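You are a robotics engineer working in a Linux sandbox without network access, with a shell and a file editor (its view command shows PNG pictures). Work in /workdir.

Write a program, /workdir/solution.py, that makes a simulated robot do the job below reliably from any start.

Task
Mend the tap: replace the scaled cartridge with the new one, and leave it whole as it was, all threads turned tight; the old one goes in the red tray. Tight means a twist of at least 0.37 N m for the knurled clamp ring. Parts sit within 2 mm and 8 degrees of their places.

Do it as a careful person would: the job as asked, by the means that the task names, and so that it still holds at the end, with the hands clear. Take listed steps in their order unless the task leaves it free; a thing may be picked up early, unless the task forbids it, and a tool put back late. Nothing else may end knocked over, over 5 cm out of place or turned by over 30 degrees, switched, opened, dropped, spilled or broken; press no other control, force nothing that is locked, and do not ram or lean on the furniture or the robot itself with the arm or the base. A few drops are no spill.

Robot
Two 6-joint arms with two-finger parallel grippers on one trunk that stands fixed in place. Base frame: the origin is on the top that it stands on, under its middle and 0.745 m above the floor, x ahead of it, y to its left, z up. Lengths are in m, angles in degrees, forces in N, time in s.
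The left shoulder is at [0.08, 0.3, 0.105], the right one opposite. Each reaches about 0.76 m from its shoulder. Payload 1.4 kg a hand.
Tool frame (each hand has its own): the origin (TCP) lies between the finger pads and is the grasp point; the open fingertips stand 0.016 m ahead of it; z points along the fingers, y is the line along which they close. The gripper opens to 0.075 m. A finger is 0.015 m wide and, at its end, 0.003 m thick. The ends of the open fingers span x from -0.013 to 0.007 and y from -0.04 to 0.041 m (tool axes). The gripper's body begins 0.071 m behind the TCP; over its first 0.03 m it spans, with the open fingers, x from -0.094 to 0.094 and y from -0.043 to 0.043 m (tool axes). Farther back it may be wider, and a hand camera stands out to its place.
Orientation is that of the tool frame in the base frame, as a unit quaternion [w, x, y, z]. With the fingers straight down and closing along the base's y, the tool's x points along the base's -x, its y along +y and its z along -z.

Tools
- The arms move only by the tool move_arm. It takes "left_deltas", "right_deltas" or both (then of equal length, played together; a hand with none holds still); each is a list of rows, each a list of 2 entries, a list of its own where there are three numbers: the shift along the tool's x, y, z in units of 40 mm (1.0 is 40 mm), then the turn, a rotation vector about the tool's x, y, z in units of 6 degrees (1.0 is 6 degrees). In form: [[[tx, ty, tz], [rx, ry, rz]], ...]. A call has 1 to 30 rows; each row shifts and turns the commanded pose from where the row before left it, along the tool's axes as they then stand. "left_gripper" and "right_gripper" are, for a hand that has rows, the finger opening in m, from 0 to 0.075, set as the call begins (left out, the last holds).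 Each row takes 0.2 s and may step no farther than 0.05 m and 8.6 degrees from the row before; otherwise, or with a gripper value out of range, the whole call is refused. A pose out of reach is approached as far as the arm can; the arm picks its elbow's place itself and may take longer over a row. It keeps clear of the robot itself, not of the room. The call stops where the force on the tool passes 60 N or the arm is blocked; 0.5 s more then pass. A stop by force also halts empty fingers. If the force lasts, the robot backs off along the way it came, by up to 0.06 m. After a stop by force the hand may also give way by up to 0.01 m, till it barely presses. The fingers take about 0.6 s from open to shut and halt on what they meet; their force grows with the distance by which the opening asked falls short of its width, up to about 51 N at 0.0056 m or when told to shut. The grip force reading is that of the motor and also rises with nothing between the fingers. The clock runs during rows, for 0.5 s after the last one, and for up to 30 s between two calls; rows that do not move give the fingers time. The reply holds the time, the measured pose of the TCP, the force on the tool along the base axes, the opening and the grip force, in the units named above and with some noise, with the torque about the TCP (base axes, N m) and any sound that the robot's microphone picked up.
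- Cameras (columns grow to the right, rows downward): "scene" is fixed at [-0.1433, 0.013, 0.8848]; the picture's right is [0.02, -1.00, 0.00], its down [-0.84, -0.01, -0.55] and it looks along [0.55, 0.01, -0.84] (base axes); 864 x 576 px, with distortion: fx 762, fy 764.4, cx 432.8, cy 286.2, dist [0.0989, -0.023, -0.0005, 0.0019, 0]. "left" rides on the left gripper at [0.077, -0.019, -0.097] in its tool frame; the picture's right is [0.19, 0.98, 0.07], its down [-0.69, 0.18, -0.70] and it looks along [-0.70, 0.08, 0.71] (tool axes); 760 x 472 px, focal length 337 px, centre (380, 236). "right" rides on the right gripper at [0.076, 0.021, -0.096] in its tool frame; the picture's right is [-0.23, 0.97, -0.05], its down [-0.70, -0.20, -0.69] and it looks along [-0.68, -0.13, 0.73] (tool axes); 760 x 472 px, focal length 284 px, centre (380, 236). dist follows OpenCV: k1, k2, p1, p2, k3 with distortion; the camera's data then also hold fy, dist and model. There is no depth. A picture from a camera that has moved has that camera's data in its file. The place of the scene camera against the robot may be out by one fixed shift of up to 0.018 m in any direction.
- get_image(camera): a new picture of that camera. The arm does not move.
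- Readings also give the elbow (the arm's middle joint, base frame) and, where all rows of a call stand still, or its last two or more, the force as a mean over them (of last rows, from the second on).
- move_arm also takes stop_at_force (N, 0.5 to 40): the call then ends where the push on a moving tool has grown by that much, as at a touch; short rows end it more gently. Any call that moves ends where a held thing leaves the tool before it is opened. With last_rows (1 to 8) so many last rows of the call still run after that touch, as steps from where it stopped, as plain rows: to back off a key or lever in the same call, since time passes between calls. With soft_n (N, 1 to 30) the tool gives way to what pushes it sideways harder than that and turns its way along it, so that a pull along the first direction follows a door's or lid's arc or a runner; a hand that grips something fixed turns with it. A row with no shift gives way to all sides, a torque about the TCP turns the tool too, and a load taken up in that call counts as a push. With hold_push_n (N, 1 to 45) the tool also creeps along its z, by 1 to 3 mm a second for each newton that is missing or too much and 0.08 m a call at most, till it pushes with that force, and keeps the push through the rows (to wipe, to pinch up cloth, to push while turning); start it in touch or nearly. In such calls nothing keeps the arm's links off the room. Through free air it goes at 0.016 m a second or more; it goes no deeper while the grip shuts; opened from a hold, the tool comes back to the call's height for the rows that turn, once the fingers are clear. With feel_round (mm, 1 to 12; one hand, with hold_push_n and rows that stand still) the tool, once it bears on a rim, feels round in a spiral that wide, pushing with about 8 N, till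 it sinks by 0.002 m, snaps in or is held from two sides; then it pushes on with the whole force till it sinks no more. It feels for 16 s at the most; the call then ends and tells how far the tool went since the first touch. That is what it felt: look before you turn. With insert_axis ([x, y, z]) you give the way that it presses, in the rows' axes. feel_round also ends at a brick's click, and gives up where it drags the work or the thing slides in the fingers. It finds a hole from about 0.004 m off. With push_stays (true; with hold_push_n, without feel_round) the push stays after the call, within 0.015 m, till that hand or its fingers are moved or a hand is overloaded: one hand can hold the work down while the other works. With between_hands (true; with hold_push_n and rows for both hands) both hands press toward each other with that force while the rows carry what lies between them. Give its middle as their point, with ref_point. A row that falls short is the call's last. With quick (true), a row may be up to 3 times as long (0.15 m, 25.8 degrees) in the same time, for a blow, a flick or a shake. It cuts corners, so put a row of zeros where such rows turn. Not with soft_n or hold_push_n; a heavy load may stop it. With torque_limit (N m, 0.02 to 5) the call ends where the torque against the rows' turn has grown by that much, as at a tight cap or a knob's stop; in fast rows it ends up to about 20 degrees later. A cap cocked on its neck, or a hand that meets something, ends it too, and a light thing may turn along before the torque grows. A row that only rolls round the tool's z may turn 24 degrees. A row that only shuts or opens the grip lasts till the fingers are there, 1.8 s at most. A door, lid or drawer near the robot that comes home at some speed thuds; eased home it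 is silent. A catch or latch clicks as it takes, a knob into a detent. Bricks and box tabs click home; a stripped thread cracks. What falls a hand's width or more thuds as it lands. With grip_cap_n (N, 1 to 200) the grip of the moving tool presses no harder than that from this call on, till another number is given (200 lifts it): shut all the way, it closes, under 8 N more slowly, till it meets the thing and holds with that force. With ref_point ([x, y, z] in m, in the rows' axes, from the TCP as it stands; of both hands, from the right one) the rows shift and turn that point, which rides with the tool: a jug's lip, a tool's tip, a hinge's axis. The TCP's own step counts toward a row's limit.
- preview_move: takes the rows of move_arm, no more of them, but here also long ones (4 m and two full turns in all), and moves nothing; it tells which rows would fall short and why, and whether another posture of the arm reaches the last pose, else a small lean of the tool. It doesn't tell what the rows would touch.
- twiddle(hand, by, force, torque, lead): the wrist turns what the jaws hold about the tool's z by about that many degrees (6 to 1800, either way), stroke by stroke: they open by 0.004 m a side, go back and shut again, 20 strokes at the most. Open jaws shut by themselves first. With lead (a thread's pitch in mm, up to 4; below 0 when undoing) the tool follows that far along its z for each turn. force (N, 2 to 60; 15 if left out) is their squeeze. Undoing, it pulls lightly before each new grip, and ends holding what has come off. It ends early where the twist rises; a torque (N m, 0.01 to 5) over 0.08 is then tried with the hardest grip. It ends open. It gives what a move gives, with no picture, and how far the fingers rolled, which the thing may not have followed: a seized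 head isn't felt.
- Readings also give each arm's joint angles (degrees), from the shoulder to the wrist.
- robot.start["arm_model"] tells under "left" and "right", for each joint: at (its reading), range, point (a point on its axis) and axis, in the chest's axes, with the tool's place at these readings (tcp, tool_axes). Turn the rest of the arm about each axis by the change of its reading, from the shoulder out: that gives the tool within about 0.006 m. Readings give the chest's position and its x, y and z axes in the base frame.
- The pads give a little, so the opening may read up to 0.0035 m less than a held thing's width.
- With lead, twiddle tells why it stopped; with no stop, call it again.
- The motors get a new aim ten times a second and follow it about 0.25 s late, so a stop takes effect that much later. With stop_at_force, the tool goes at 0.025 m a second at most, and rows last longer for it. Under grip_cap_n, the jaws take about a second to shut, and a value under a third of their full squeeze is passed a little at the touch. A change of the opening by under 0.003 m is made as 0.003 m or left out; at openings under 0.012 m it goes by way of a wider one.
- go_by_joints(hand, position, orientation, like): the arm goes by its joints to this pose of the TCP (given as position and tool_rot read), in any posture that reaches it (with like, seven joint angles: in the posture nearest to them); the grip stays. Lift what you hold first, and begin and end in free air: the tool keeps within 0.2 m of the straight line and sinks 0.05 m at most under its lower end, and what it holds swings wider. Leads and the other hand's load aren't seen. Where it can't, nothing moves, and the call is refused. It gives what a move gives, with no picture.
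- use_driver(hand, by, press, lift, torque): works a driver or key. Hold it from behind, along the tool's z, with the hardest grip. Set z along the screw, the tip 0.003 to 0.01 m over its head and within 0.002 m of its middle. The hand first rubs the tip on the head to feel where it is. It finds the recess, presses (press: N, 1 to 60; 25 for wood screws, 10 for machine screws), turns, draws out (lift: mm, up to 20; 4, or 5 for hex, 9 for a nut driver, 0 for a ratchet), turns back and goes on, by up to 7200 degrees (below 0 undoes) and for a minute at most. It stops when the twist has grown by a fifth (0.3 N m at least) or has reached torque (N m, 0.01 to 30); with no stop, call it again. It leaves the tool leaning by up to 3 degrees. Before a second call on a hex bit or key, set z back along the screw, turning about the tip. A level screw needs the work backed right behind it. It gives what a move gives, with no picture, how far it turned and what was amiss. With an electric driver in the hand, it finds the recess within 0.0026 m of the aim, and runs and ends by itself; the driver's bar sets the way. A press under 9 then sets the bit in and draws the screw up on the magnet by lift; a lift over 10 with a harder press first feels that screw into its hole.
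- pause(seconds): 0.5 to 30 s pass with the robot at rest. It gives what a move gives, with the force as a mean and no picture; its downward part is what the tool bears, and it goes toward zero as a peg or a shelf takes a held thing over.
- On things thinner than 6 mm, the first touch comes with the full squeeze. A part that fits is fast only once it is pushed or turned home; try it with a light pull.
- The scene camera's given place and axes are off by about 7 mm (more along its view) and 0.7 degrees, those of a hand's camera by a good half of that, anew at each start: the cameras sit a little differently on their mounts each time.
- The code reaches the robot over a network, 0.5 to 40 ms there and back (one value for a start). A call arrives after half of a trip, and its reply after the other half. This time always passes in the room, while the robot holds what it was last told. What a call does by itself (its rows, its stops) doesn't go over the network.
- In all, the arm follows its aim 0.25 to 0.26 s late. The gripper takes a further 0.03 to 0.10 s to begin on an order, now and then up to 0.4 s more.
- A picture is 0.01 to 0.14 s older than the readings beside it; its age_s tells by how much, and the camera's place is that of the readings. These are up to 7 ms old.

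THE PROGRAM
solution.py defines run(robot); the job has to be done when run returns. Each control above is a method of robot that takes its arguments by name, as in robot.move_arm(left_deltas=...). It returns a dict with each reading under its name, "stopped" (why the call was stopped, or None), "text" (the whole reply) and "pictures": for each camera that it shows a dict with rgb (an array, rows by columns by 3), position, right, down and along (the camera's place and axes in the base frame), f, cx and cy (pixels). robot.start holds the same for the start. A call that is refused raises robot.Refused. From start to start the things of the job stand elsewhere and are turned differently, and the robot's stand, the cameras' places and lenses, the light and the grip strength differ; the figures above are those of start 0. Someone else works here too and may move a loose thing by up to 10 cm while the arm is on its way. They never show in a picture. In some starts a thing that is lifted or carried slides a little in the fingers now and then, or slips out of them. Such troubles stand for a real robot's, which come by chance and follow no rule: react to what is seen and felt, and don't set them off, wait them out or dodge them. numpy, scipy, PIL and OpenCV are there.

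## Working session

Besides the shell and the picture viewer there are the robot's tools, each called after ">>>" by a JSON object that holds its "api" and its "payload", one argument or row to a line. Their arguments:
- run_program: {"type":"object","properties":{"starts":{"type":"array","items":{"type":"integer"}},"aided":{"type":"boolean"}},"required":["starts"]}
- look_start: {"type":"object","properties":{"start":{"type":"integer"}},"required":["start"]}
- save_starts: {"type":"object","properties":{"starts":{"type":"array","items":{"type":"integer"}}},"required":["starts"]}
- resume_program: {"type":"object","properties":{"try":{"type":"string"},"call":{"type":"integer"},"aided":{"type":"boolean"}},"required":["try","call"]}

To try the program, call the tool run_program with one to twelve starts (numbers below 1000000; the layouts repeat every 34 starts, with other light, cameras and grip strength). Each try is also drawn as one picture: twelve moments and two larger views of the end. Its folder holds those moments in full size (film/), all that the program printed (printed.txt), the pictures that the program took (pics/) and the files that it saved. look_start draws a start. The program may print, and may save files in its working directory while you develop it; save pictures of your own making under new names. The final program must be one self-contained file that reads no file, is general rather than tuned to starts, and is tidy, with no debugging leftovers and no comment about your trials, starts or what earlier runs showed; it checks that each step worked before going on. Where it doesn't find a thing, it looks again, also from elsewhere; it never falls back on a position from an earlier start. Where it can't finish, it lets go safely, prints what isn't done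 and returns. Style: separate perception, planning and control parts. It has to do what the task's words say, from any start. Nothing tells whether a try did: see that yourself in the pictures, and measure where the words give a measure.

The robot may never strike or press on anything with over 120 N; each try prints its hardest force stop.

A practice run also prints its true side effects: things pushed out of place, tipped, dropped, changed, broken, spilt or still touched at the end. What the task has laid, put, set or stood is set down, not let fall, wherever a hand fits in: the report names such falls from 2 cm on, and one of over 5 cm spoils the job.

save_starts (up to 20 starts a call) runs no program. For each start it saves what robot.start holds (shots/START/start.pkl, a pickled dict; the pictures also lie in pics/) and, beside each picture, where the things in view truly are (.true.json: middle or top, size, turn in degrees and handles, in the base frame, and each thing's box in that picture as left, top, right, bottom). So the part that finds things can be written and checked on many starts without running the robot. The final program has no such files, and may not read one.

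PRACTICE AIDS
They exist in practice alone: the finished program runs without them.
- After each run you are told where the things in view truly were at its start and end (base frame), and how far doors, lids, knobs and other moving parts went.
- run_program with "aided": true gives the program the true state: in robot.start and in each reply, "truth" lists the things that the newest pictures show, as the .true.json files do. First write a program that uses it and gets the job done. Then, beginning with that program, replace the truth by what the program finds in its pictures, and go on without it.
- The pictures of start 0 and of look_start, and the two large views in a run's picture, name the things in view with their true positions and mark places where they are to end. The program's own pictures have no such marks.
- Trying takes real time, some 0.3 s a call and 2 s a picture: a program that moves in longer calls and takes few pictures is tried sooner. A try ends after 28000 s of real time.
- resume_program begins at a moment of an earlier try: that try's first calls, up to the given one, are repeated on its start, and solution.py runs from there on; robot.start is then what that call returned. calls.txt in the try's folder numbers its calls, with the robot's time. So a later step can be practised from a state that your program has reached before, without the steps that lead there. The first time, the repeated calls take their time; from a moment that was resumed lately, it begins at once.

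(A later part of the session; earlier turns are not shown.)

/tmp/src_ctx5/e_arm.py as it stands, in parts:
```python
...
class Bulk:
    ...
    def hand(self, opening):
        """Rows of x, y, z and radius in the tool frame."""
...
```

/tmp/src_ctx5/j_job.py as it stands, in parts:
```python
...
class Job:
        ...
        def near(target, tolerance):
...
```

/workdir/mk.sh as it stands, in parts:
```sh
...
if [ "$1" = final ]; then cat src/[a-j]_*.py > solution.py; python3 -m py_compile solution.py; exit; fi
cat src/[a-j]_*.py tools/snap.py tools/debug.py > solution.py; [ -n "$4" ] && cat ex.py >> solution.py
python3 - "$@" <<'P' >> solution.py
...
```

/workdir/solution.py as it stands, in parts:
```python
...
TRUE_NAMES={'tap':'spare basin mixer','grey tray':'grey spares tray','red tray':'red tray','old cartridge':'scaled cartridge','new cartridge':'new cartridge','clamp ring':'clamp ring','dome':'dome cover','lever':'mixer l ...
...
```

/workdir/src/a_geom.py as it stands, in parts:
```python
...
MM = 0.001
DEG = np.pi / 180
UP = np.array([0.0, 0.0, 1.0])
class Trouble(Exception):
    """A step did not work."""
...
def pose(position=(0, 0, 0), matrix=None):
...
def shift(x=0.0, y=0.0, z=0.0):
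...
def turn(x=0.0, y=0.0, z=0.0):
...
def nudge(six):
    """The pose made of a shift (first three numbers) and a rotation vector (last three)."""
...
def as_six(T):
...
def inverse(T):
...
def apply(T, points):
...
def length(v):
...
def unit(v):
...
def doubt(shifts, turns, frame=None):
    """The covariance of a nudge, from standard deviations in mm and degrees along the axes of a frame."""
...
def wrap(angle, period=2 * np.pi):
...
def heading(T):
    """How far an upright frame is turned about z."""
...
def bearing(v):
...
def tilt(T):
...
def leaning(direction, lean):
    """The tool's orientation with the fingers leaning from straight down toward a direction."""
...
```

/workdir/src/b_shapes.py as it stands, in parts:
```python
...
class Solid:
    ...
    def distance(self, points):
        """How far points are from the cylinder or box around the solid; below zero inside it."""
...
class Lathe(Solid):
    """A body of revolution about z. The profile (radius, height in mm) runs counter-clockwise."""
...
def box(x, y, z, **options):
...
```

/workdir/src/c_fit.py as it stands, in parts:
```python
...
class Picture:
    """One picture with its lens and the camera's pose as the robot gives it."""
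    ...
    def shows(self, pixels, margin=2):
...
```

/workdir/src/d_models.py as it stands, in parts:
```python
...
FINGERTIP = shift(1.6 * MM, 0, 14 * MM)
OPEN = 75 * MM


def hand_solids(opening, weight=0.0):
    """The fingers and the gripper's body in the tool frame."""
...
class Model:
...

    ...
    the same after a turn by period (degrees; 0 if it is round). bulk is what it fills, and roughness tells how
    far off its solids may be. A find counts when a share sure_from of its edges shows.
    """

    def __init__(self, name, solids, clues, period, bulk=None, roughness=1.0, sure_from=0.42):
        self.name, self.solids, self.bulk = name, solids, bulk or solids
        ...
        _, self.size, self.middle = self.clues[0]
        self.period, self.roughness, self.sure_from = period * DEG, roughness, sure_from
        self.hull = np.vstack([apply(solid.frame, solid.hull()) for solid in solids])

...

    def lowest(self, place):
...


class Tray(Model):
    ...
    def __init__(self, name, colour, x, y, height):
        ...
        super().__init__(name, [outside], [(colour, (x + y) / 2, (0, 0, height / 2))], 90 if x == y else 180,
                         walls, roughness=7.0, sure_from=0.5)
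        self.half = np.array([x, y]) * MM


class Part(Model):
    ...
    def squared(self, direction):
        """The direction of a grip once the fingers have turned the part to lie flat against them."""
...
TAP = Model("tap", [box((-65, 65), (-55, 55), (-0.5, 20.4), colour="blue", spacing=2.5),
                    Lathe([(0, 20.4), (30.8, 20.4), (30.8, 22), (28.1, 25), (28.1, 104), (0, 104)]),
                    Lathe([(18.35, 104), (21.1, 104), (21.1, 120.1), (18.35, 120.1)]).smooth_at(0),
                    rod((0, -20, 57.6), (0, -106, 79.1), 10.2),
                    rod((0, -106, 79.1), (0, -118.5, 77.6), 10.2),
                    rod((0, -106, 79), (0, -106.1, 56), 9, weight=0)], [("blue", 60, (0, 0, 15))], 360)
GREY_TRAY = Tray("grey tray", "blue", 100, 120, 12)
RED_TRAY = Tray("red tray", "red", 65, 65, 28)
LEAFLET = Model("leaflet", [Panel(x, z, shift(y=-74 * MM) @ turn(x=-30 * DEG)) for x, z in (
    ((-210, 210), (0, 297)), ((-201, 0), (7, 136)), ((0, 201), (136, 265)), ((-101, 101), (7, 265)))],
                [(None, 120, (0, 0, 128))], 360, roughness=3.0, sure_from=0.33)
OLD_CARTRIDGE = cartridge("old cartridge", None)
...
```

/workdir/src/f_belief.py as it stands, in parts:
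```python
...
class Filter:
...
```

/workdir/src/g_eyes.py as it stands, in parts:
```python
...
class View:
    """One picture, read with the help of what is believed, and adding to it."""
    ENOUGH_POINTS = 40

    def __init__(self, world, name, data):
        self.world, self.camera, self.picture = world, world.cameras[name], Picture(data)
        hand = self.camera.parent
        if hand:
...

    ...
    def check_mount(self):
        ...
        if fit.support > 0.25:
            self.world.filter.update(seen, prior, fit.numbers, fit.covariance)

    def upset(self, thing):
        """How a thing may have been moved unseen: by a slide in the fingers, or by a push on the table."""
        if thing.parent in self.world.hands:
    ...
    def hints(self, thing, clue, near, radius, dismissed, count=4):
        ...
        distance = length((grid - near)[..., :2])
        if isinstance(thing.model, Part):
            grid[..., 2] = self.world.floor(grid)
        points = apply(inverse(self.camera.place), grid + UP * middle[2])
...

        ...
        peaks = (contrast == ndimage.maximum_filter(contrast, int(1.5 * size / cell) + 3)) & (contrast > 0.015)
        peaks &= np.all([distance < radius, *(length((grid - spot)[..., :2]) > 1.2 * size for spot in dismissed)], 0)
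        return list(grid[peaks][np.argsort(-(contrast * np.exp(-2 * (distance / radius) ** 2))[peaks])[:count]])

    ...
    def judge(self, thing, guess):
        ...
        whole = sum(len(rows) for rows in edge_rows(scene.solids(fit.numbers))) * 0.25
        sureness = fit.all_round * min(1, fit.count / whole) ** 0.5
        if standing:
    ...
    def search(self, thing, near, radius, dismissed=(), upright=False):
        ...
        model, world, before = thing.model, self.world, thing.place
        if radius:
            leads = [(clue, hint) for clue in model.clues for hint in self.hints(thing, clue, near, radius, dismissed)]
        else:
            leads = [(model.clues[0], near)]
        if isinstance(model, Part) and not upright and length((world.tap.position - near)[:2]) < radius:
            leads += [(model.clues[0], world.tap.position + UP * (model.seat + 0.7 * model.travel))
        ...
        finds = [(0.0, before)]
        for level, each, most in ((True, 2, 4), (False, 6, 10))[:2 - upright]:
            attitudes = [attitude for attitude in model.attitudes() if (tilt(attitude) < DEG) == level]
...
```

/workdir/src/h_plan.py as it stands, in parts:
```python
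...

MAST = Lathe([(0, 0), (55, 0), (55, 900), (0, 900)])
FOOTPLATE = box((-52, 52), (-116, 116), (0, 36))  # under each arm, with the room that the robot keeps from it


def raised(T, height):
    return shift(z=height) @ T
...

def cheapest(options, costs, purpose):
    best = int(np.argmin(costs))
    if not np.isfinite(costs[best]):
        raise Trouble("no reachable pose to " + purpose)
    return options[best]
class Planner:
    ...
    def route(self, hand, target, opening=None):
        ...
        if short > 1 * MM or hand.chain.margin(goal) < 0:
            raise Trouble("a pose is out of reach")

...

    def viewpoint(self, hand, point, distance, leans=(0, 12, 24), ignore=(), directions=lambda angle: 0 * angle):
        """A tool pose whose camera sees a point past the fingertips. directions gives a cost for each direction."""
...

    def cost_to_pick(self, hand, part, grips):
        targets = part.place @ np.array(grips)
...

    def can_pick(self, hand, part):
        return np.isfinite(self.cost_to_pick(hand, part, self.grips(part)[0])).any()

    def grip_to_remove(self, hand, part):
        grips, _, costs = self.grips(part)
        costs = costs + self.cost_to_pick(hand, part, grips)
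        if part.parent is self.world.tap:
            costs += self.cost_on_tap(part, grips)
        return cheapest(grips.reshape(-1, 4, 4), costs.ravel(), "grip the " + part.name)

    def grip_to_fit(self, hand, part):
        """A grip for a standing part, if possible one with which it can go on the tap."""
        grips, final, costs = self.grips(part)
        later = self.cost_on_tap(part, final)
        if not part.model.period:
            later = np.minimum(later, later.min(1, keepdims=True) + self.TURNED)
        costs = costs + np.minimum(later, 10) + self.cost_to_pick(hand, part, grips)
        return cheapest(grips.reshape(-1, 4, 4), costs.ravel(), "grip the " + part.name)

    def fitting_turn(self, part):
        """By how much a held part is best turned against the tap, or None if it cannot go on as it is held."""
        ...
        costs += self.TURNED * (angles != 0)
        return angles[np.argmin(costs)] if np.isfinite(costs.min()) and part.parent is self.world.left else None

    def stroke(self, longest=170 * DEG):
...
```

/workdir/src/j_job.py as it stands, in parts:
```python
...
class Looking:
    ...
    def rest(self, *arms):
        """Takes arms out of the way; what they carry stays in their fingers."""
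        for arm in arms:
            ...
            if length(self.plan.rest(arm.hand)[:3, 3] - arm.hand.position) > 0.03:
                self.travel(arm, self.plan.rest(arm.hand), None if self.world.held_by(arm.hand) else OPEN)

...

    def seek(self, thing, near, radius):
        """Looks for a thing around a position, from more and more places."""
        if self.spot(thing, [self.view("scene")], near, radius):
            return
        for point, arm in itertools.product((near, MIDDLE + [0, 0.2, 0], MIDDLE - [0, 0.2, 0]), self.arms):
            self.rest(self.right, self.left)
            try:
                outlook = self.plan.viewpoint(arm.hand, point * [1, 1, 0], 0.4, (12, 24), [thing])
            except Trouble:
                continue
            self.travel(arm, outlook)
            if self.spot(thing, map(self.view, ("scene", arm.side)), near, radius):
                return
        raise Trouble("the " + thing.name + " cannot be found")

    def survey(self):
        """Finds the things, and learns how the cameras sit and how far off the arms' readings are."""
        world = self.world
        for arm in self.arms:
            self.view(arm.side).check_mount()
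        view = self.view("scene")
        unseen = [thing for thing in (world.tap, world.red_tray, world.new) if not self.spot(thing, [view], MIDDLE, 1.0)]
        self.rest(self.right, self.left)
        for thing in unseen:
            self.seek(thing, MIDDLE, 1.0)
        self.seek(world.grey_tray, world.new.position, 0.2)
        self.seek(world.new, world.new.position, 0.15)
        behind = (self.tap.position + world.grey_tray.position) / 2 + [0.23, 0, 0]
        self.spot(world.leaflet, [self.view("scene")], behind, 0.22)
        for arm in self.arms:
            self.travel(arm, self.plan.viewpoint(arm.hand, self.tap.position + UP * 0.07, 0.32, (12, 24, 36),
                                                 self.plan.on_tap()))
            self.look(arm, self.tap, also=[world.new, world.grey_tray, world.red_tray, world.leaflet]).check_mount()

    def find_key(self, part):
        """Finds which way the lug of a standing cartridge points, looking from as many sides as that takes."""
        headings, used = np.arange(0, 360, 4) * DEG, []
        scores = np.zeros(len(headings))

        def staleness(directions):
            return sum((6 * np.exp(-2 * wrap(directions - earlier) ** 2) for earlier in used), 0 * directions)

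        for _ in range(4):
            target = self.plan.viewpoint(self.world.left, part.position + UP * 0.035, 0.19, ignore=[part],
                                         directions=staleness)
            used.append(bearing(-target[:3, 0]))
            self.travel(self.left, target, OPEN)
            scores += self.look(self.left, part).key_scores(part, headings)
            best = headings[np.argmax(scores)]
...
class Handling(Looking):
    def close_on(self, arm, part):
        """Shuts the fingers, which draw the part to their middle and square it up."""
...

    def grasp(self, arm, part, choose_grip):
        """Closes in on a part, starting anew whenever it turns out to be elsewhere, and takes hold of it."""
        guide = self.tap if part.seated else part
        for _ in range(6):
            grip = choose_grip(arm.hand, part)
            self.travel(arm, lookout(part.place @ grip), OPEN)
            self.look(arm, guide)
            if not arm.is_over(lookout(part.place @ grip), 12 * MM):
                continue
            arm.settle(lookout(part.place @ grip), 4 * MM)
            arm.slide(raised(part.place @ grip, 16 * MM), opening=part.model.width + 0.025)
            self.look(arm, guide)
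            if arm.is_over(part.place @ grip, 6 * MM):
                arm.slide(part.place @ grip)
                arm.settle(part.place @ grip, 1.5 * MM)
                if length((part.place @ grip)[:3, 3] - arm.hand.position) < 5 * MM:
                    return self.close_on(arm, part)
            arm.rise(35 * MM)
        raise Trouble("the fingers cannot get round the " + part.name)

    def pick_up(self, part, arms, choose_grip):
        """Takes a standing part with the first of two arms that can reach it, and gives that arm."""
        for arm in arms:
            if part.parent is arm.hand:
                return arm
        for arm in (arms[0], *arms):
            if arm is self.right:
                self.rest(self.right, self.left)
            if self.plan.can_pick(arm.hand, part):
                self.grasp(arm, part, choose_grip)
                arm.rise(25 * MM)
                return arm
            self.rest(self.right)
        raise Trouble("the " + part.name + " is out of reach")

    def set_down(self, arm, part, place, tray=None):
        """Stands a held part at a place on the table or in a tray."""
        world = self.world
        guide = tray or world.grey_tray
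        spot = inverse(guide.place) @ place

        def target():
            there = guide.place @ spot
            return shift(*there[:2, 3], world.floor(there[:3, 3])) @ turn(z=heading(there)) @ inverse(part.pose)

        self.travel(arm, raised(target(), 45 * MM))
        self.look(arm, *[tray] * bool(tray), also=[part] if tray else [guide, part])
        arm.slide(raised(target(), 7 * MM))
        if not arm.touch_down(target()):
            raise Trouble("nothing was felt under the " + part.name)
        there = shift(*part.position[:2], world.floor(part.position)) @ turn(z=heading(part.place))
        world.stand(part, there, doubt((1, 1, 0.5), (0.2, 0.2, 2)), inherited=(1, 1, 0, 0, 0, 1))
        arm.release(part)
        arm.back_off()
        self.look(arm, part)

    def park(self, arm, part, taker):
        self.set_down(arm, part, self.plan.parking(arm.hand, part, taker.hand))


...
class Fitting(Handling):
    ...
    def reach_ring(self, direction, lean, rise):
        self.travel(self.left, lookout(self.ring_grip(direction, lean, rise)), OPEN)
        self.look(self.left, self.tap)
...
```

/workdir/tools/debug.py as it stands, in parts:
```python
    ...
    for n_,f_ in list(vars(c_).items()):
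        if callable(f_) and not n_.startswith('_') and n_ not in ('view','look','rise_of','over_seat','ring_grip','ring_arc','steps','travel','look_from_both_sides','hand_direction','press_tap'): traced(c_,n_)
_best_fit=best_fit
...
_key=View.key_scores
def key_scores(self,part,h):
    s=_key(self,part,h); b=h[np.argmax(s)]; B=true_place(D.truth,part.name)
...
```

View /tmp/m.png

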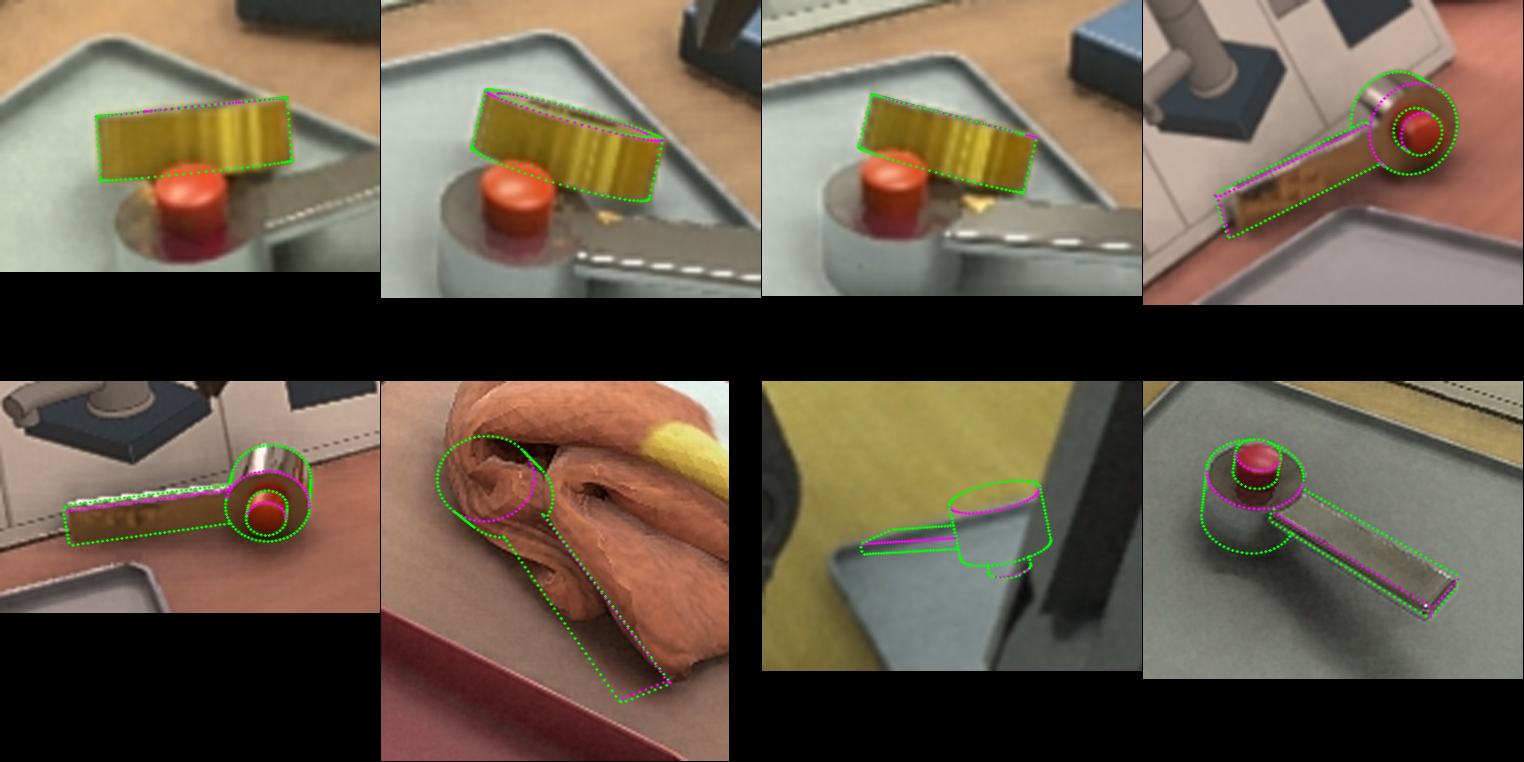

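```bash
cd /workdir && cat > /tmp/e.py <<'E'
exec(open('tools/ed.py').read())
ed('g','''        self.world, self.camera, self.picture = world, world.cameras[name], Picture(data)
''','''        self.world, self.camera, self.picture, self.confirmed = world, world.cameras[name], Picture(data), set()
''','''        self.world.filter.update(seen, prior, fit.numbers, fit.covariance)
        return True
''','''        self.world.filter.update(seen, prior, fit.numbers, fit.covariance)
        self.confirmed.add(thing)
        return True
''','''    def key_scores(''','''    def spot(self, thing, near, radius, **options):
        """Searches for a thing, notes where it is, and tells whether it was found."""
        world = self.world
        for other in world.things:
            if other.parent is world.table and other is not thing and other not in self.confirmed:
                self.follow(other)
        sureness, place = self.unexplained(thing).search(thing, near, radius, **options)
        if sureness < thing.model.sure_from:
            return False
        if world.is_on_tap(place[:3, 3]):
            thing.attach(world.tap, inverse(world.tap.place) @ place, doubt(5, 5))
        else:
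            world.stand(thing, place, doubt(8, 6) if tilt(place) > DEG else doubt((20, 20, 0.7), (0.2, 0.2, 6)))
        if not self.follow(thing):
            thing.lose()
        return world.known(thing)

    def key_scores(''')
# ---------- planning ----------
method('h','viewpoint','''
    def viewpoint(self, hand, point, distance, leans=(0, 12, 24), ignore=(), rate=lambda rays: 0.0):
        """A tool pose whose camera sees a point past the fingertips. rate gives a cost for each line of sight."""
        ray = np.array([-np.sin(22 * DEG), 0, np.cos(22 * DEG)])
        choices = np.array(list(itertools.product(range(0, 360, 15), leans, (1, 0.8, 1.4)))) * [DEG, DEG, 1]
        options = np.array([pose(point) @ leaning(angle, lean) @ pose(-hand.camera.pose[:3, 3] - share * distance * ray)
                            for angle, lean, share in choices])
        rays = options[:, :3, :3] @ ray
        sights = point - rays[:, None] * np.linspace(0.03, distance, 10)[:, None]
        blocked = np.clip(1 - self.gap(sights, ignore).min(1) / 0.02, 0, 2)
        costs = self.cost(hand, options, OPEN) + 3 * blocked + rate(rays) + 20 * (choices[:, 2] - 1) ** 2
        return cheapest(options, costs, "look from")

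    def close_up(self, hand, thing, earlier):
        """A viewpoint near a thing, unlike the earlier lines of sight. A round part shows best along its axis."""
        def rate(rays):
            return (sum(6 * np.exp(-6 * length(rays - ray) ** 2) for ray in earlier)
                    + (not thing.model.period) * 8 * shortfall(np.abs(rays @ thing.place[:3, 2]), 0.8))

        ignore = self.on_tap() if thing in self.on_tap() else [thing]
        return self.viewpoint(hand, thing.middle, 0.14 + 2.5 * thing.model.size, (0, 12, 24, 36), ignore, rate)
''')
method('h','cost_to_pick','''
    def cost_to_pick(self, hand, part, grips, width=None):
        targets = part.place @ np.array(grips)
        ignore = self.on_tap() if part.parent is self.world.tap else [part]
        return (self.cost(hand, targets, min((width or part.model.width) + 0.02, OPEN), ignore)
                + 0.5 * self.cost(hand, lookout(targets), OPEN, ignore))
''')
method('h','can_pick','''
    def can_pick(self, hand, part):
        """Whether a part stands so that the hand can take it by its proper grip."""
        return tilt(part.place) < 14 * DEG and np.isfinite(self.cost_to_pick(hand, part, self.grips(part)[0])).any()

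    def makeshift_grip(self, hand, part):
        """A grip for a part that lies anyhow, with which it can best be turned upright: its cost, pose and width."""
        options, level = [(np.inf, None, None)], np.array([np.sin(6 * DEG), 0, np.cos(6 * DEG)])
        for (grips, width), depth in itertools.product(part.model.makeshift, np.array([8, 5, 2, 0]) * MM):
            tools = part.place @ grips @ shift(z=depth)
            corners = np.array([(x, y, 14, 1 / MM) for x in (-4, 7) for y in np.array([-1, 1]) * (width / MM / 2 + 13)])
            above = (tools @ corners.T * MM)[:, 2].min(1) - self.world.floor(part.middle)
            grips = (grips @ shift(z=depth))[(tools[:, 2, 2] < -0.6) & (above > 3.5 * MM)]
            if len(grips):
                askew, tilted = (part.place @ grips)[:, 2, 1], np.arccos(np.clip(-grips[:, 2, :3] @ level, -1, 1))
                costs = (self.cost_to_pick(hand, part, grips, width) + 12 * askew ** 2 - 200 * depth
                         + 9 * np.maximum(tilted - 32 * DEG, 0))
                options.append((costs.min(), grips[costs.argmin()], width))
        return min(options, key=lambda option: option[0])
''')
ed('h','''        return angles[np.argmin(costs)] if np.isfinite(costs.min()) and part.parent is self.world.left else None
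''','''        fits = np.isfinite(costs.min()) and part.parent is self.world.left and not part.makeshift
        return angles[np.argmin(costs)] if fits else None
''')
method('h','spots','''
    def attitudes(self, part):
        """How a held part may be put down, best first: upright, so that it rights itself, or on its side."""
        axis = np.array(part.model.roll_axis or part.pose[1, :3] * [1, 1, 0], float)
        axis = unit(axis) * (1 if np.cross(UP, part.pose[2, :3]) @ axis > 0 else -1)
        angles = [*np.arange(0, part.model.righting + DEG, 10 * DEG), *np.arange(90, 126, 7) * DEG]
        return [turn(*axis * angle) for angle in angles[:None if part.makeshift else 1]]

    def spots(self, hand, part, positions, position_costs):
        """Poses of a held part at the given positions, and what each costs."""
        positions, hull, grip = np.c_[positions[:, :2], self.world.floor(positions)], part.model.hull, inverse(part.pose)
        position_costs = position_costs + self.crowding(part, positions[:, None] + [UP * 5 * MM, UP * 60 * MM],
                                                        length(hull[hull[:, 2] < 5 * MM, :2]).max())
        chosen, result = np.argsort(position_costs)[:80:3 if part.makeshift else 1], []
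        for attitude in self.attitudes(part):
            lift = raised(attitude, -part.model.lowest(attitude))
            places = np.array([pose(position) @ turn(z=angle) @ lift
                               for position in positions[chosen] for angle in np.arange(18) * 20 * DEG])
            costs = (np.repeat(position_costs[chosen], 18) + 5 * tilt(attitude)
                     + self.cost(hand, places @ grip, min(part.width + 0.025, OPEN), [part]))
            best = np.argsort(costs)[:300]
            places, costs = places[best], costs[best]
            costs += self.crowding(part, np.array([apply(T, hull) for T in places]))
            costs += 0.3 * sum(self.cost(hand, above, OPEN, [part])
                               for above in (raised(places @ grip, 45 * MM), lookout(places @ grip)))
            result.append((places, costs))
        return map(np.concatenate, zip(*result))
''')
# ---------- job ----------
method('j','travel','''
    def travel(self, arm, target, opening=OPEN):
        """Goes to a pose along a clear way; what the hand carries stays in its fingers."""
        opening = None if self.world.held_by(arm.hand) else opening
        arm.move(self.plan.route(arm.hand, target, opening), FAST, opening=opening)
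''')
ed('j','''        """Takes arms out of the way; what they carry stays in their fingers."""''','''        """Takes arms out of the way."""''',
'''self.plan.rest(arm.hand), None if self.world.held_by(arm.hand) else OPEN)''','''self.plan.rest(arm.hand))''',
'lookout(part.place @ grip), OPEN)','lookout(part.place @ grip))','lookout(self.ring_grip(direction, lean, rise)), OPEN)','lookout(self.ring_grip(direction, lean, rise)))')
method('j','spot','''
    def outlooks(self, near):
        """Pictures of the table, at first around a position, from more and more places."""
        self.rest(self.right, self.left)
        yield self.view("scene")
        for point, arm in itertools.product((near, MIDDLE + [0, 0.2, 0], MIDDLE - [0, 0.2, 0]), self.arms):
            self.rest(self.right, self.left)
            try:
                outlook = self.plan.viewpoint(arm.hand, point * [1, 1, 0], 0.38, (0, 12, 24))
            except Trouble:
                continue
            self.travel(arm, outlook)
            yield self.view(arm.side)
            yield self.view("scene")

    def close_ups(self, arm, thing):
        """Close pictures of a thing, each from another side."""
        earlier = []
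        for _ in range(4):
            self.travel(arm, self.plan.close_up(arm.hand, thing, earlier))
            earlier.append(unit(thing.middle - arm.hand.camera.position))
            yield self.view(arm.side)

    def inspect(self, thing):
        """Looks closely at a find until two pictures agree on how it lies, and tells whether they did."""
        other, arm = sorted(self.arms, key=lambda arm: -length(thing.middle - arm.chain.foot))
        self.rest(other)
        misses, before = 0, None
        for view in self.close_ups(arm, thing):
            if not view.spot(thing, thing.middle, 0):
                misses += 1
            elif before and length(thing.middle - before[0]) < 0.01 and thing.place[:3, 2] @ before[1] > 0.97:
                return True
            else:
                before = thing.middle, thing.place[:3, 2]
            if misses > 1:
                break
        thing.lose()
        return False
''')
method('j','seek','''
    def seek(self, thing, near, radius):
        """Looks for a thing around a position."""
        dismissed = []
        for view in self.outlooks(near):
            if view.spot(thing, near, radius, dismissed=dismissed):
                with contextlib.suppress(Unreachable):
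                    if self.inspect(thing):
                        return
                dismissed.append(thing.middle)
        thing.lose()
        raise Trouble("the " + thing.name + " cannot be found")
''')
method('j','survey','''
    def survey(self):
        """Finds the things, and learns how the cameras sit and how far off the arms' readings are."""
        world, confirmed = self.world, set()
        for arm in self.arms:
            self.view(arm.side).check_mount()
        for _ in range(2):
            view = self.view("scene")
            for thing in (self.tap, world.grey_tray, world.red_tray):
                if not world.known(thing):
                    view.spot(thing, MIDDLE, 1.0)
            self.rest(self.right, self.left)
        for thing in (self.tap, world.grey_tray):
            if not world.known(thing):
                self.seek(thing, MIDDLE, 1.0)
        behind = (self.tap.position + world.grey_tray.position) / 2 + [0.23, 0, 0]
        view = self.view("scene")
        view.spot(world.leaflet, behind, 0.22)
        view.spot(world.new, world.grey_tray.position, 0.2, upright=True)
        loose = (world.grey_tray, world.red_tray, world.new)
        for arm in self.arms:
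            self.travel(arm, self.plan.viewpoint(arm.hand, self.tap.position + UP * 0.07, 0.32, (12, 24, 36),
                                                 self.plan.on_tap()))
            view = self.look(arm, self.tap, also=[*loose, world.leaflet])
            view.check_mount()
            confirmed |= view.confirmed
            if not world.known(world.leaflet):
                view.spot(world.leaflet, behind, 0.22)
        for thing in loose:
            if thing not in confirmed:
                self.seek(thing, MIDDLE, 1.0)
''')
method('j','find_key','''
    def find_key(self, part):
        """Finds which way the lug of a standing cartridge points, looking from as many sides as that takes."""
        headings, scores = np.arange(0, 360, 4) * DEG, 0
        for view in self.close_ups(self.left, part):
            if view.follow(part) is False:
                raise Missing(part)
            scores += view.key_scores(part, headings)
            best = headings[np.argmax(scores)]
            part.pose = part.pose @ turn(z=best - heading(part.place))
            part.loosen(doubt(0, (0, 0, 2)))
            if scores.max() - scores[np.abs(wrap(headings - best)) > 25 * DEG].max() > 12:
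                return
''')
ed('j','''            except Trouble:
                continue
            self.travel(arm, outlook)''','''            except Unreachable:
                continue
            self.travel(arm, outlook)''')
method('j','close_on','''
    def close_on(self, arm, part, grip):
        """Shuts the fingers, which draw the part to their middle and square it up."""
        arm.fingers(0.0)
        if not arm.holds(part):
            arm.release(part)
            raise Trouble("the fingers did not get hold of the " + part.name) if part.seated else Missing(part)
        held, pads = part.within(arm.hand), part.model.tips + 8 * MM
        if part.makeshift:
            held = nudge(as_six(held @ grip) * [1, 0, 1, 0, 1, 0]) @ inverse(grip)
        else:
            direction, lean = part.model.squared(bearing(-inverse(held)[:3, 0])), np.arctan2(-held[0, 2], -held[2, 2])
            held = pose(apply(held, UP * pads) * [1, 0, 1]) @ inverse(leaning(direction, lean)) @ shift(z=-pads)
        self.world.hold(arm.hand, part, held)
''')
method('j','grasp','''
    def grasp(self, arm, part, choose_grip):
        """Closes in on a part, starting anew whenever it turns out to be elsewhere, and takes hold of it."""
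        guide = self.tap if part.seated else part
        for _ in range(6):
            grip, part.makeshift = choose_grip(arm.hand, part)
            self.travel(arm, lookout(part.place @ grip))
            self.look(arm, guide)
            if not arm.is_over(lookout(part.place @ grip), 12 * MM):
                continue
            arm.settle(lookout(part.place @ grip), 4 * MM)
            arm.slide(drawn(part.place @ grip, 16 * MM), opening=part.width + 0.025)
            self.look(arm, guide)
            if arm.is_over(drawn(part.place @ grip, 16 * MM), 6 * MM):
                arm.slide(part.place @ grip)
                arm.settle(part.place @ grip, 1.5 * MM)
                if length((part.place @ grip)[:3, 3] - arm.hand.position) < 5 * MM:
                    return self.close_on(arm, part, grip)
            arm.toward(drawn(arm.hand.place, 35 * MM))
        raise Trouble("the fingers cannot get round the " + part.name) if part.seated else Missing(part)
''')
method('j','pick_up','''
    def pick_up(self, part, arms, choose_grip):
        """Takes a loose part with the first of two arms that can grip it properly, or else anyhow. Gives that arm."""
        for arm in arms:
            if part.parent is arm.hand:
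                return arm
        for arm in (arms[0], *arms):
            if arm is self.right:
                self.rest(self.right, self.left)
            if self.plan.can_pick(arm.hand, part):
                break
            self.rest(self.right)
        else:
            arm = min(arms, key=lambda arm: self.plan.makeshift(arm.hand, part)[0])
            choose_grip = self.plan.grip_anyhow
        self.grasp(arm, part, choose_grip)
        arm.rise(45 * MM if part.makeshift else 25 * MM)
        return arm
''')
method('j','set_down','''
    def set_down(self, arm, part, place, tray=None):
        """Puts a held part down at a place on the table or in a tray."""
        world = self.world
        guide = tray or world.grey_tray
        spot = inverse(guide.place) @ place

        def target():
            return world.resting(part, guide.place @ spot) @ inverse(part.pose)

        self.travel(arm, raised(target(), 45 * MM))
        self.look(arm, *[tray] * bool(tray), also=[part] if tray else [guide, part])
        arm.slide(raised(target(), 7 * MM))
        if not arm.touch_down(target()):
            raise Trouble("nothing was felt under the " + part.name)
        there = part.place if tilt(place) > 60 * DEG else pose(part.position) @ turn(z=heading(part.place))
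        world.stand(part, world.resting(part, there), doubt(3, 4) if part.makeshift else doubt((1, 1, 0.5), (0.2, 0.2, 2)),
                    inherited=(1, 1, 0, 0, 0, 1))
        arm.release(part)
        arm.back_off()
        if part.makeshift and not self.inspect(part):
            raise Missing(part)
        self.look(arm, part)
''')
ed('h','''def cheapest(options''','''class Unreachable(Trouble):
    """The arm cannot take a pose that is needed."""


def cheapest(options''','raise Trouble("no reachable pose to "','raise Unreachable("no reachable pose to "','raise Trouble("a pose is out of reach")','raise Unreachable("a pose is out of reach")',
'def makeshift_grip(','def makeshift(','''    def grip_to_remove(''','''    def grip_anyhow(self, hand, part):
        """Like the next two, this gives the tool's pose in the part's frame, and the width if the grip is makeshift."""
        cost, grip, width = self.makeshift(hand, part)
        return cheapest([(grip, width)], [cost], "grip the " + part.name)

    def grip_to_remove(''')
s=open('src/h_plan.py').read().replace('costs.ravel(), "grip the " + part.name)\n','costs.ravel(), "grip the " + part.name), None\n'); open('src/h_plan.py','w').write(s)
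ed('i','raise Trouble("a pose is out of reach")','raise Unreachable("a pose is out of reach")')
ed('g','''        if radius:
            leads = [(clue, hint) for clue in model.clues for hint in self.hints(thing, clue, near, radius, dismissed)]
        else:
            leads = [(model.clues[0], near)]
''','''        if radius > 2 * model.size:
            leads = [(clue, hint) for clue in model.clues for hint in self.hints(thing, clue, near, radius, dismissed)]
        else:
            steps, height = {-0.6 * radius, 0, 0.6 * radius}, world.table.position[2]
            if isinstance(model, Part):
                height = model.lowest(before) if world.is_on_tap(before[:3, 3]) else world.floor(near)
            leads = [(model.clues[0], np.array([near[0] + x, near[1] + y, height])) for x in steps for y in steps]
''')
ed('tools/debug.py',"'hand_direction','press_tap')","'hand_direction','press_tap','outlooks','close_ups')")
E
python3 /tmp/e.py; cat > tools/t_find.py <<'E'
exec(open('/workdir/tools/dev.py').read())
_s=View.search
def se(self,*a,**k):
    global LASTS; r=_s(self,*a,**k); LASTS=r; return r
View.search=se
for m in (TAP,GREY_TRAY,RED_TRAY,NEW_CARTRIDGE,LEAFLET): m.sure_from=0.3
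for s in eval(sys.argv[1]):
    st=start(s); W=World(st); T=truth(s); out=[]; t0=time.time()
    v=View(W,'scene',st['pictures']['scene'])
    for th in (W.tap,W.grey_tray,W.red_tray,W.leaflet,W.new):
        n=TRUE_NAMES[th.name]
        if th is W.leaflet: r=v.spot(th,(W.tap.position+W.grey_tray.position)/2+[0.23,0,0],0.22)
        elif th is W.new: r=v.spot(th,W.grey_tray.position,0.2,upright=True)
        else: r=v.spot(th,MIDDLE,1.0)
        sure,P=LASTS
        if n not in T: out.append('%.2f ???'%sure); continue
        E=inverse(true_pose(T[n]))@P; d=length(E[:2,3])*1000; a=wrap(heading(E),th.model.period)/DEG
        ok=d<45 and (abs(a)<8 or th is W.new)
        out.append('%.2f%s%s'%(sure,' ' if ok else '!',' ' if r else '-'))
    print('%2d'%s,'|'.join(out),'%.0fs'%(time.time()-t0),flush=True)
E
export OMP_NUM_THREADS=1 OPENBLAS_NUM_THREADS=1; python3 tools/t_find.py "range(20)" > /tmp/f1 2>&1 & python3 tools/t_find.py "range(20,40)" > /tmp/f2 2>&1; wait; paste /tmp/f1 /tmp/f2
```

```text
 0 0.59  |0.70  |0.70  |0.50  |0.52   13s	20 0.51  |0.83  |0.81  |0.54  |0.26 - 14s
 1 0.50  |0.83  |0.68  |0.42! |0.48   13s	21 0.52  |0.82  |0.15!-|0.43  |0.55   14s
 2 0.51  |0.81  |0.38  |0.44  |0.49   12s	22 0.49  |0.56  |0.68  |0.49  |0.16!- 12s
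 3 0.52  |0.93  |0.46  |0.47  |0.64   13s	23 0.52  |0.64  |0.42  |0.51  |0.56   14s
 4 0.54  |0.55  |0.74  |0.49  |0.52   14s	24 0.54  |0.80  |0.83  |0.46  |0.61   14s
 5 0.44  |0.55  |0.70  |0.41  |0.47   13s	25 0.52  |0.85  |0.69  |0.59  |0.03!- 15s
 6 0.37  |0.62  |0.67  |0.54  |0.58   13s	26 0.09!-|0.52  |0.84  |0.47  |0.08!- 13s
 7 0.60  |0.78! |0.70  |0.48  |0.06!- 13s	27 0.57  |0.90  |0.87  |0.48  |0.59   14s
 8 0.41  |0.67  |0.17!-|0.42  |0.69   13s	28 0.40  |0.52  |0.74  |0.45  |0.44   13s
 9 0.49  |0.85  |0.66  |0.52  |0.55   13s	29 0.47  |0.76  |0.30  |0.40  |0.63   13s
10 0.44  |0.71  |0.92  |0.48  |0.57   13s	30 0.46  |0.73  |0.60  |0.42! |0.52   12s
11 0.49  |0.86  |0.53  |0.43  |0.52   13s	31 0.41  |0.71  |0.69  |0.45! |0.51   12s
12 0.39  |0.55  |0.68  |0.47  |0.72   13s	32 0.55  |0.63  |0.81  |0.42  |0.11 ??? 13s
13 0.45  |0.73  |0.14!-|0.47  |0.53   12s	33 0.49  |0.58  |0.32  |0.49  |0.53   14s
14 0.37  |0.58  |0.15 -|0.37! |0.44   12s	34 0.53  |0.40  |0.72  |0.49  |0.52   14s
15 0.54  |0.93  |0.74  |0.58  |0.09 ??? 14s	35 0.52  |0.80  |0.66  |0.45  |0.37   12s
16 0.51  |0.79  |0.84  |0.46  |0.54   14s	36 0.50  |0.80  |0.83  |0.41  |0.52   14s
17 0.44  |0.79  |0.81  |0.46  |0.54   12s	37 0.45  |0.73  |0.79  |0.54  |0.58   13s
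18 0.40  |0.84  |0.20!-|0.45  |0.46   12s	38 0.45  |0.46  |0.77  |0.44  |0.49   12s
19 0.46  |0.81  |0.74  |0.43  |0.60   12s	39 0.47  |0.88  |0.50  |0.51  |0.12 - 13s
```

```bash
cd /workdir && export OMP_NUM_THREADS=1 OPENBLAS_NUM_THREADS=1; sed -i "s/' ' if ok else '!',/' ' if ok else '!%s'%mm(E).round()[[0,1,5]],/" tools/t_find.py; python3 tools/t_find.py "[1,7,14]" > /tmp/f1 2>&1 & python3 tools/t_find.py "[30,31]" ; wait; cat /tmp/f1; cat > /tmp/a.py <<'E'
exec(open('/workdir/tools/dev.py').read())
ims=[]
for m in (TAP,GREY_TRAY,RED_TRAY,NEW_CARTRIDGE,LEAFLET): m.sure_from=0.3
for s in (1,7,14,30):
    st=start(s); W=World(st); v=View(W,'scene',st['pictures']['scene'])
    for th in (W.tap,W.grey_tray): v.spot(th,MIDDLE,1.0)
    v.spot(W.leaflet,(W.tap.position+W.grey_tray.position)/2+[0.23,0,0],0.22)
    im=overlay(v.picture,[(x,t.within(v.camera)) for t in (W.grey_tray,W.leaflet) for x in t.model.solids],roi=(0,0,v.picture.width,v.picture.height),size=700,flip=False)
    ims.append(cv2.resize(im,(700,466)))
cv2.imwrite('/tmp/m.png',np.vstack([np.hstack(ims[:2]),np.hstack(ims[2:])]))
E
python3 /tmp/a.py
```

```text
30 0.46  |0.73  |0.60  |0.42![-33.  35.  -1.] |0.52   13s
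31 0.41  |0.71  |0.69  |0.45![-50.  18.   1.] |0.51   13s
 1 0.50  |0.83  |0.68  |0.42![88. 25. -2.] |0.48   13s
 7 0.60  |0.78![  82. -377.   91.] |0.70  |0.48  |0.06![173. 142.  58.]- 13s
14 0.37  |0.58  |0.15 -|0.37![212.  44.  -2.] |0.44   12s
```

View /tmp/m.png

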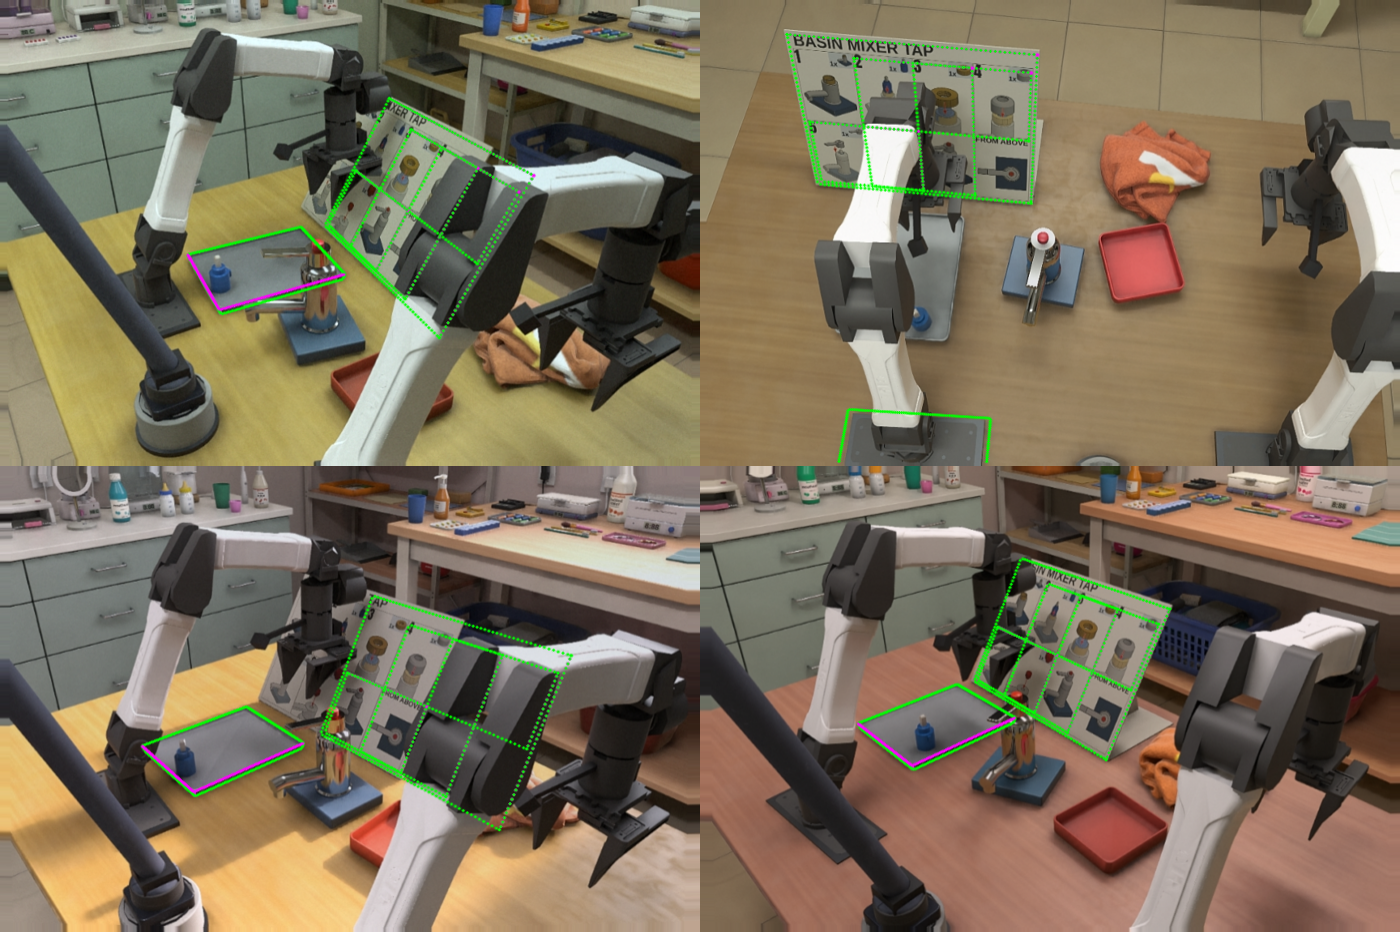

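```bash
cd /workdir && cat > /tmp/e.py <<'E'
exec(open('tools/ed.py').read())
ed('h','''MAST = Lathe([(0, 0), (55, 0), (55, 900), (0, 900)])
FOOTPLATE = box((-52, 52), (-116, 116), (0, 36))  # under each arm, with the room that the robot keeps from it


''','')
ed('d','''OPEN = 75 * MM
''','''OPEN = 75 * MM
MAST = Lathe([(0, 0), (55, 0), (55, 900), (0, 900)])
FOOTPLATE = box((-52, 52), (-116, 116), (0, 36))  # under each arm, with the room that the robot keeps from it
''','''far off its solids may be. A find counts when a share sure_from of its edges shows.''','far off its solids may be.',', roughness=1.0, sure_from=0.42):',', roughness=1.0):',
'self.period, self.roughness, self.sure_from = period * DEG, roughness, sure_from','self.period, self.roughness = period * DEG, roughness',', sure_from=0.5)',')',', sure_from=0.33)',')')
ed('g','''    ENOUGH_POINTS = 40
''','''    ENOUGH_POINTS, SURE = 40, 0.29
''','thing.model.sure_from','self.SURE','''        if isinstance(thing.model, Part):
            height = self''','''        shown &= np.all([FOOTPLATE.distance(grid - hand.chain.foot) > 5 * MM for hand in self.world.hands], 0)
        if isinstance(thing.model, Part):
            height = self''','fit.all_round * min(1, fit.count / whole) ** 0.5','fit.all_round * (fit.count / whole) ** (0.5 if fit.count < whole else 0.2)','(True, 2, 4)','(True, 2, 7)')
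E
python3 /tmp/e.py; sed -i 's/E=inverse(true_pose(T\[n\]))@P/E=inverse(true_pose(T[n]))@(th.place if r else P)/; /sure_from/d' tools/t_find.py; sed -i "s/'!%s'%mm(E).round()\[\[0,1,5\]\]/'!%s'%(mm(E).round()[[0,1,5]] if r else '')/" tools/t_find.py
export OMP_NUM_THREADS=1 OPENBLAS_NUM_THREADS=1; python3 tools/t_find.py "range(20)" > /tmp/f1 2>&1 & python3 tools/t_find.py "range(20,40)" > /tmp/f2 2>&1; wait; cat /tmp/f1 /tmp/f2 | grep -E '!|-'
```

```text
 1 0.54  |0.96  |0.69  |0.47![103.  11.  -2.] |0.59   14s
 7 0.63  |0.78![  74. -374.   91.] |0.87  |0.57  |0.07!- 15s
 8 0.43  |0.73  |0.17!-|0.56![-98.  -6.   2.] |0.79   15s
12 0.42  |0.64  |0.71  |0.57![-93.   5.   1.] |0.75   16s
13 0.47  |0.91  |0.14!-|0.55  |0.62   15s
14 0.39  |0.72  |0.15 -|0.39  |0.41   15s
18 0.43  |1.02  |0.20!-|0.50  |0.56   15s
22 0.52  |0.59  |0.85  |0.54  |0.16!- 14s
25 0.54  |0.86  |0.86  |0.72  |0.04!- 16s
26 0.42  |0.52  |1.05  |0.56  |0.09!- 15s
39 0.48  |0.91  |0.62  |0.58  |0.14 - 16s
```

```bash
cd /workdir && cat > /tmp/e.py <<'E'
exec(open('tools/ed.py').read())
ed('g','''        shown &= np.all([FOOTPLATE.distance(grid - hand.chain.foot) > 5 * MM for hand in self.world.hands], 0)
''','','''        peaks &= np.all([distance < radius, *(length((grid - spot)[..., :2]) > 1.2 * size for spot in dismissed)], 0)
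''','''        peaks &= np.all([distance < radius, *(length((grid - spot)[..., :2]) > 1.2 * size for spot in dismissed),
                         *(FOOTPLATE.distance(grid - hand.chain.foot) > 0.5 * size for hand in self.world.hands)], 0)
''','fit.all_round * (fit.count / whole) ** (0.5 if fit.count < whole else 0.2)','fit.all_round * min(1, fit.count / whole) ** 0.5')
E
python3 /tmp/e.py
export OMP_NUM_THREADS=1 OPENBLAS_NUM_THREADS=1; python3 tools/t_find.py "range(20)" > /tmp/f1 2>&1 & python3 tools/t_find.py "range(20,40)" > /tmp/f2 2>&1; wait; cat /tmp/f1 /tmp/f2 | grep -E '!|-'
```

```text
 1 0.50  |0.83  |0.68  |0.42![103.  11.  -2.] |0.48   16s
 8 0.41  |0.67  |0.17!-|0.54![-98.  -6.   2.] |0.69   15s
12 0.39  |0.55  |0.68  |0.53![-94.   6.   1.] |0.65   15s
13 0.45  |0.73  |0.14!-|0.47  |0.53   14s
14 0.37  |0.58  |0.15 -|0.37![216.  36.   0.] |0.44   14s
18 0.40  |0.84  |0.20!-|0.45  |0.46   16s
20 0.51  |0.83  |0.81  |0.54  |0.26 - 16s
21 0.52  |0.82  |0.15!-|0.43  |0.55   16s
22 0.49  |0.56  |0.68  |0.49  |0.16!- 14s
25 0.52  |0.85  |0.69  |0.59  |0.05!- 17s
26 0.42  |0.52  |0.84  |0.47  |0.07!- 15s
39 0.47  |0.88  |0.50  |0.51  |0.12 - 17s
```

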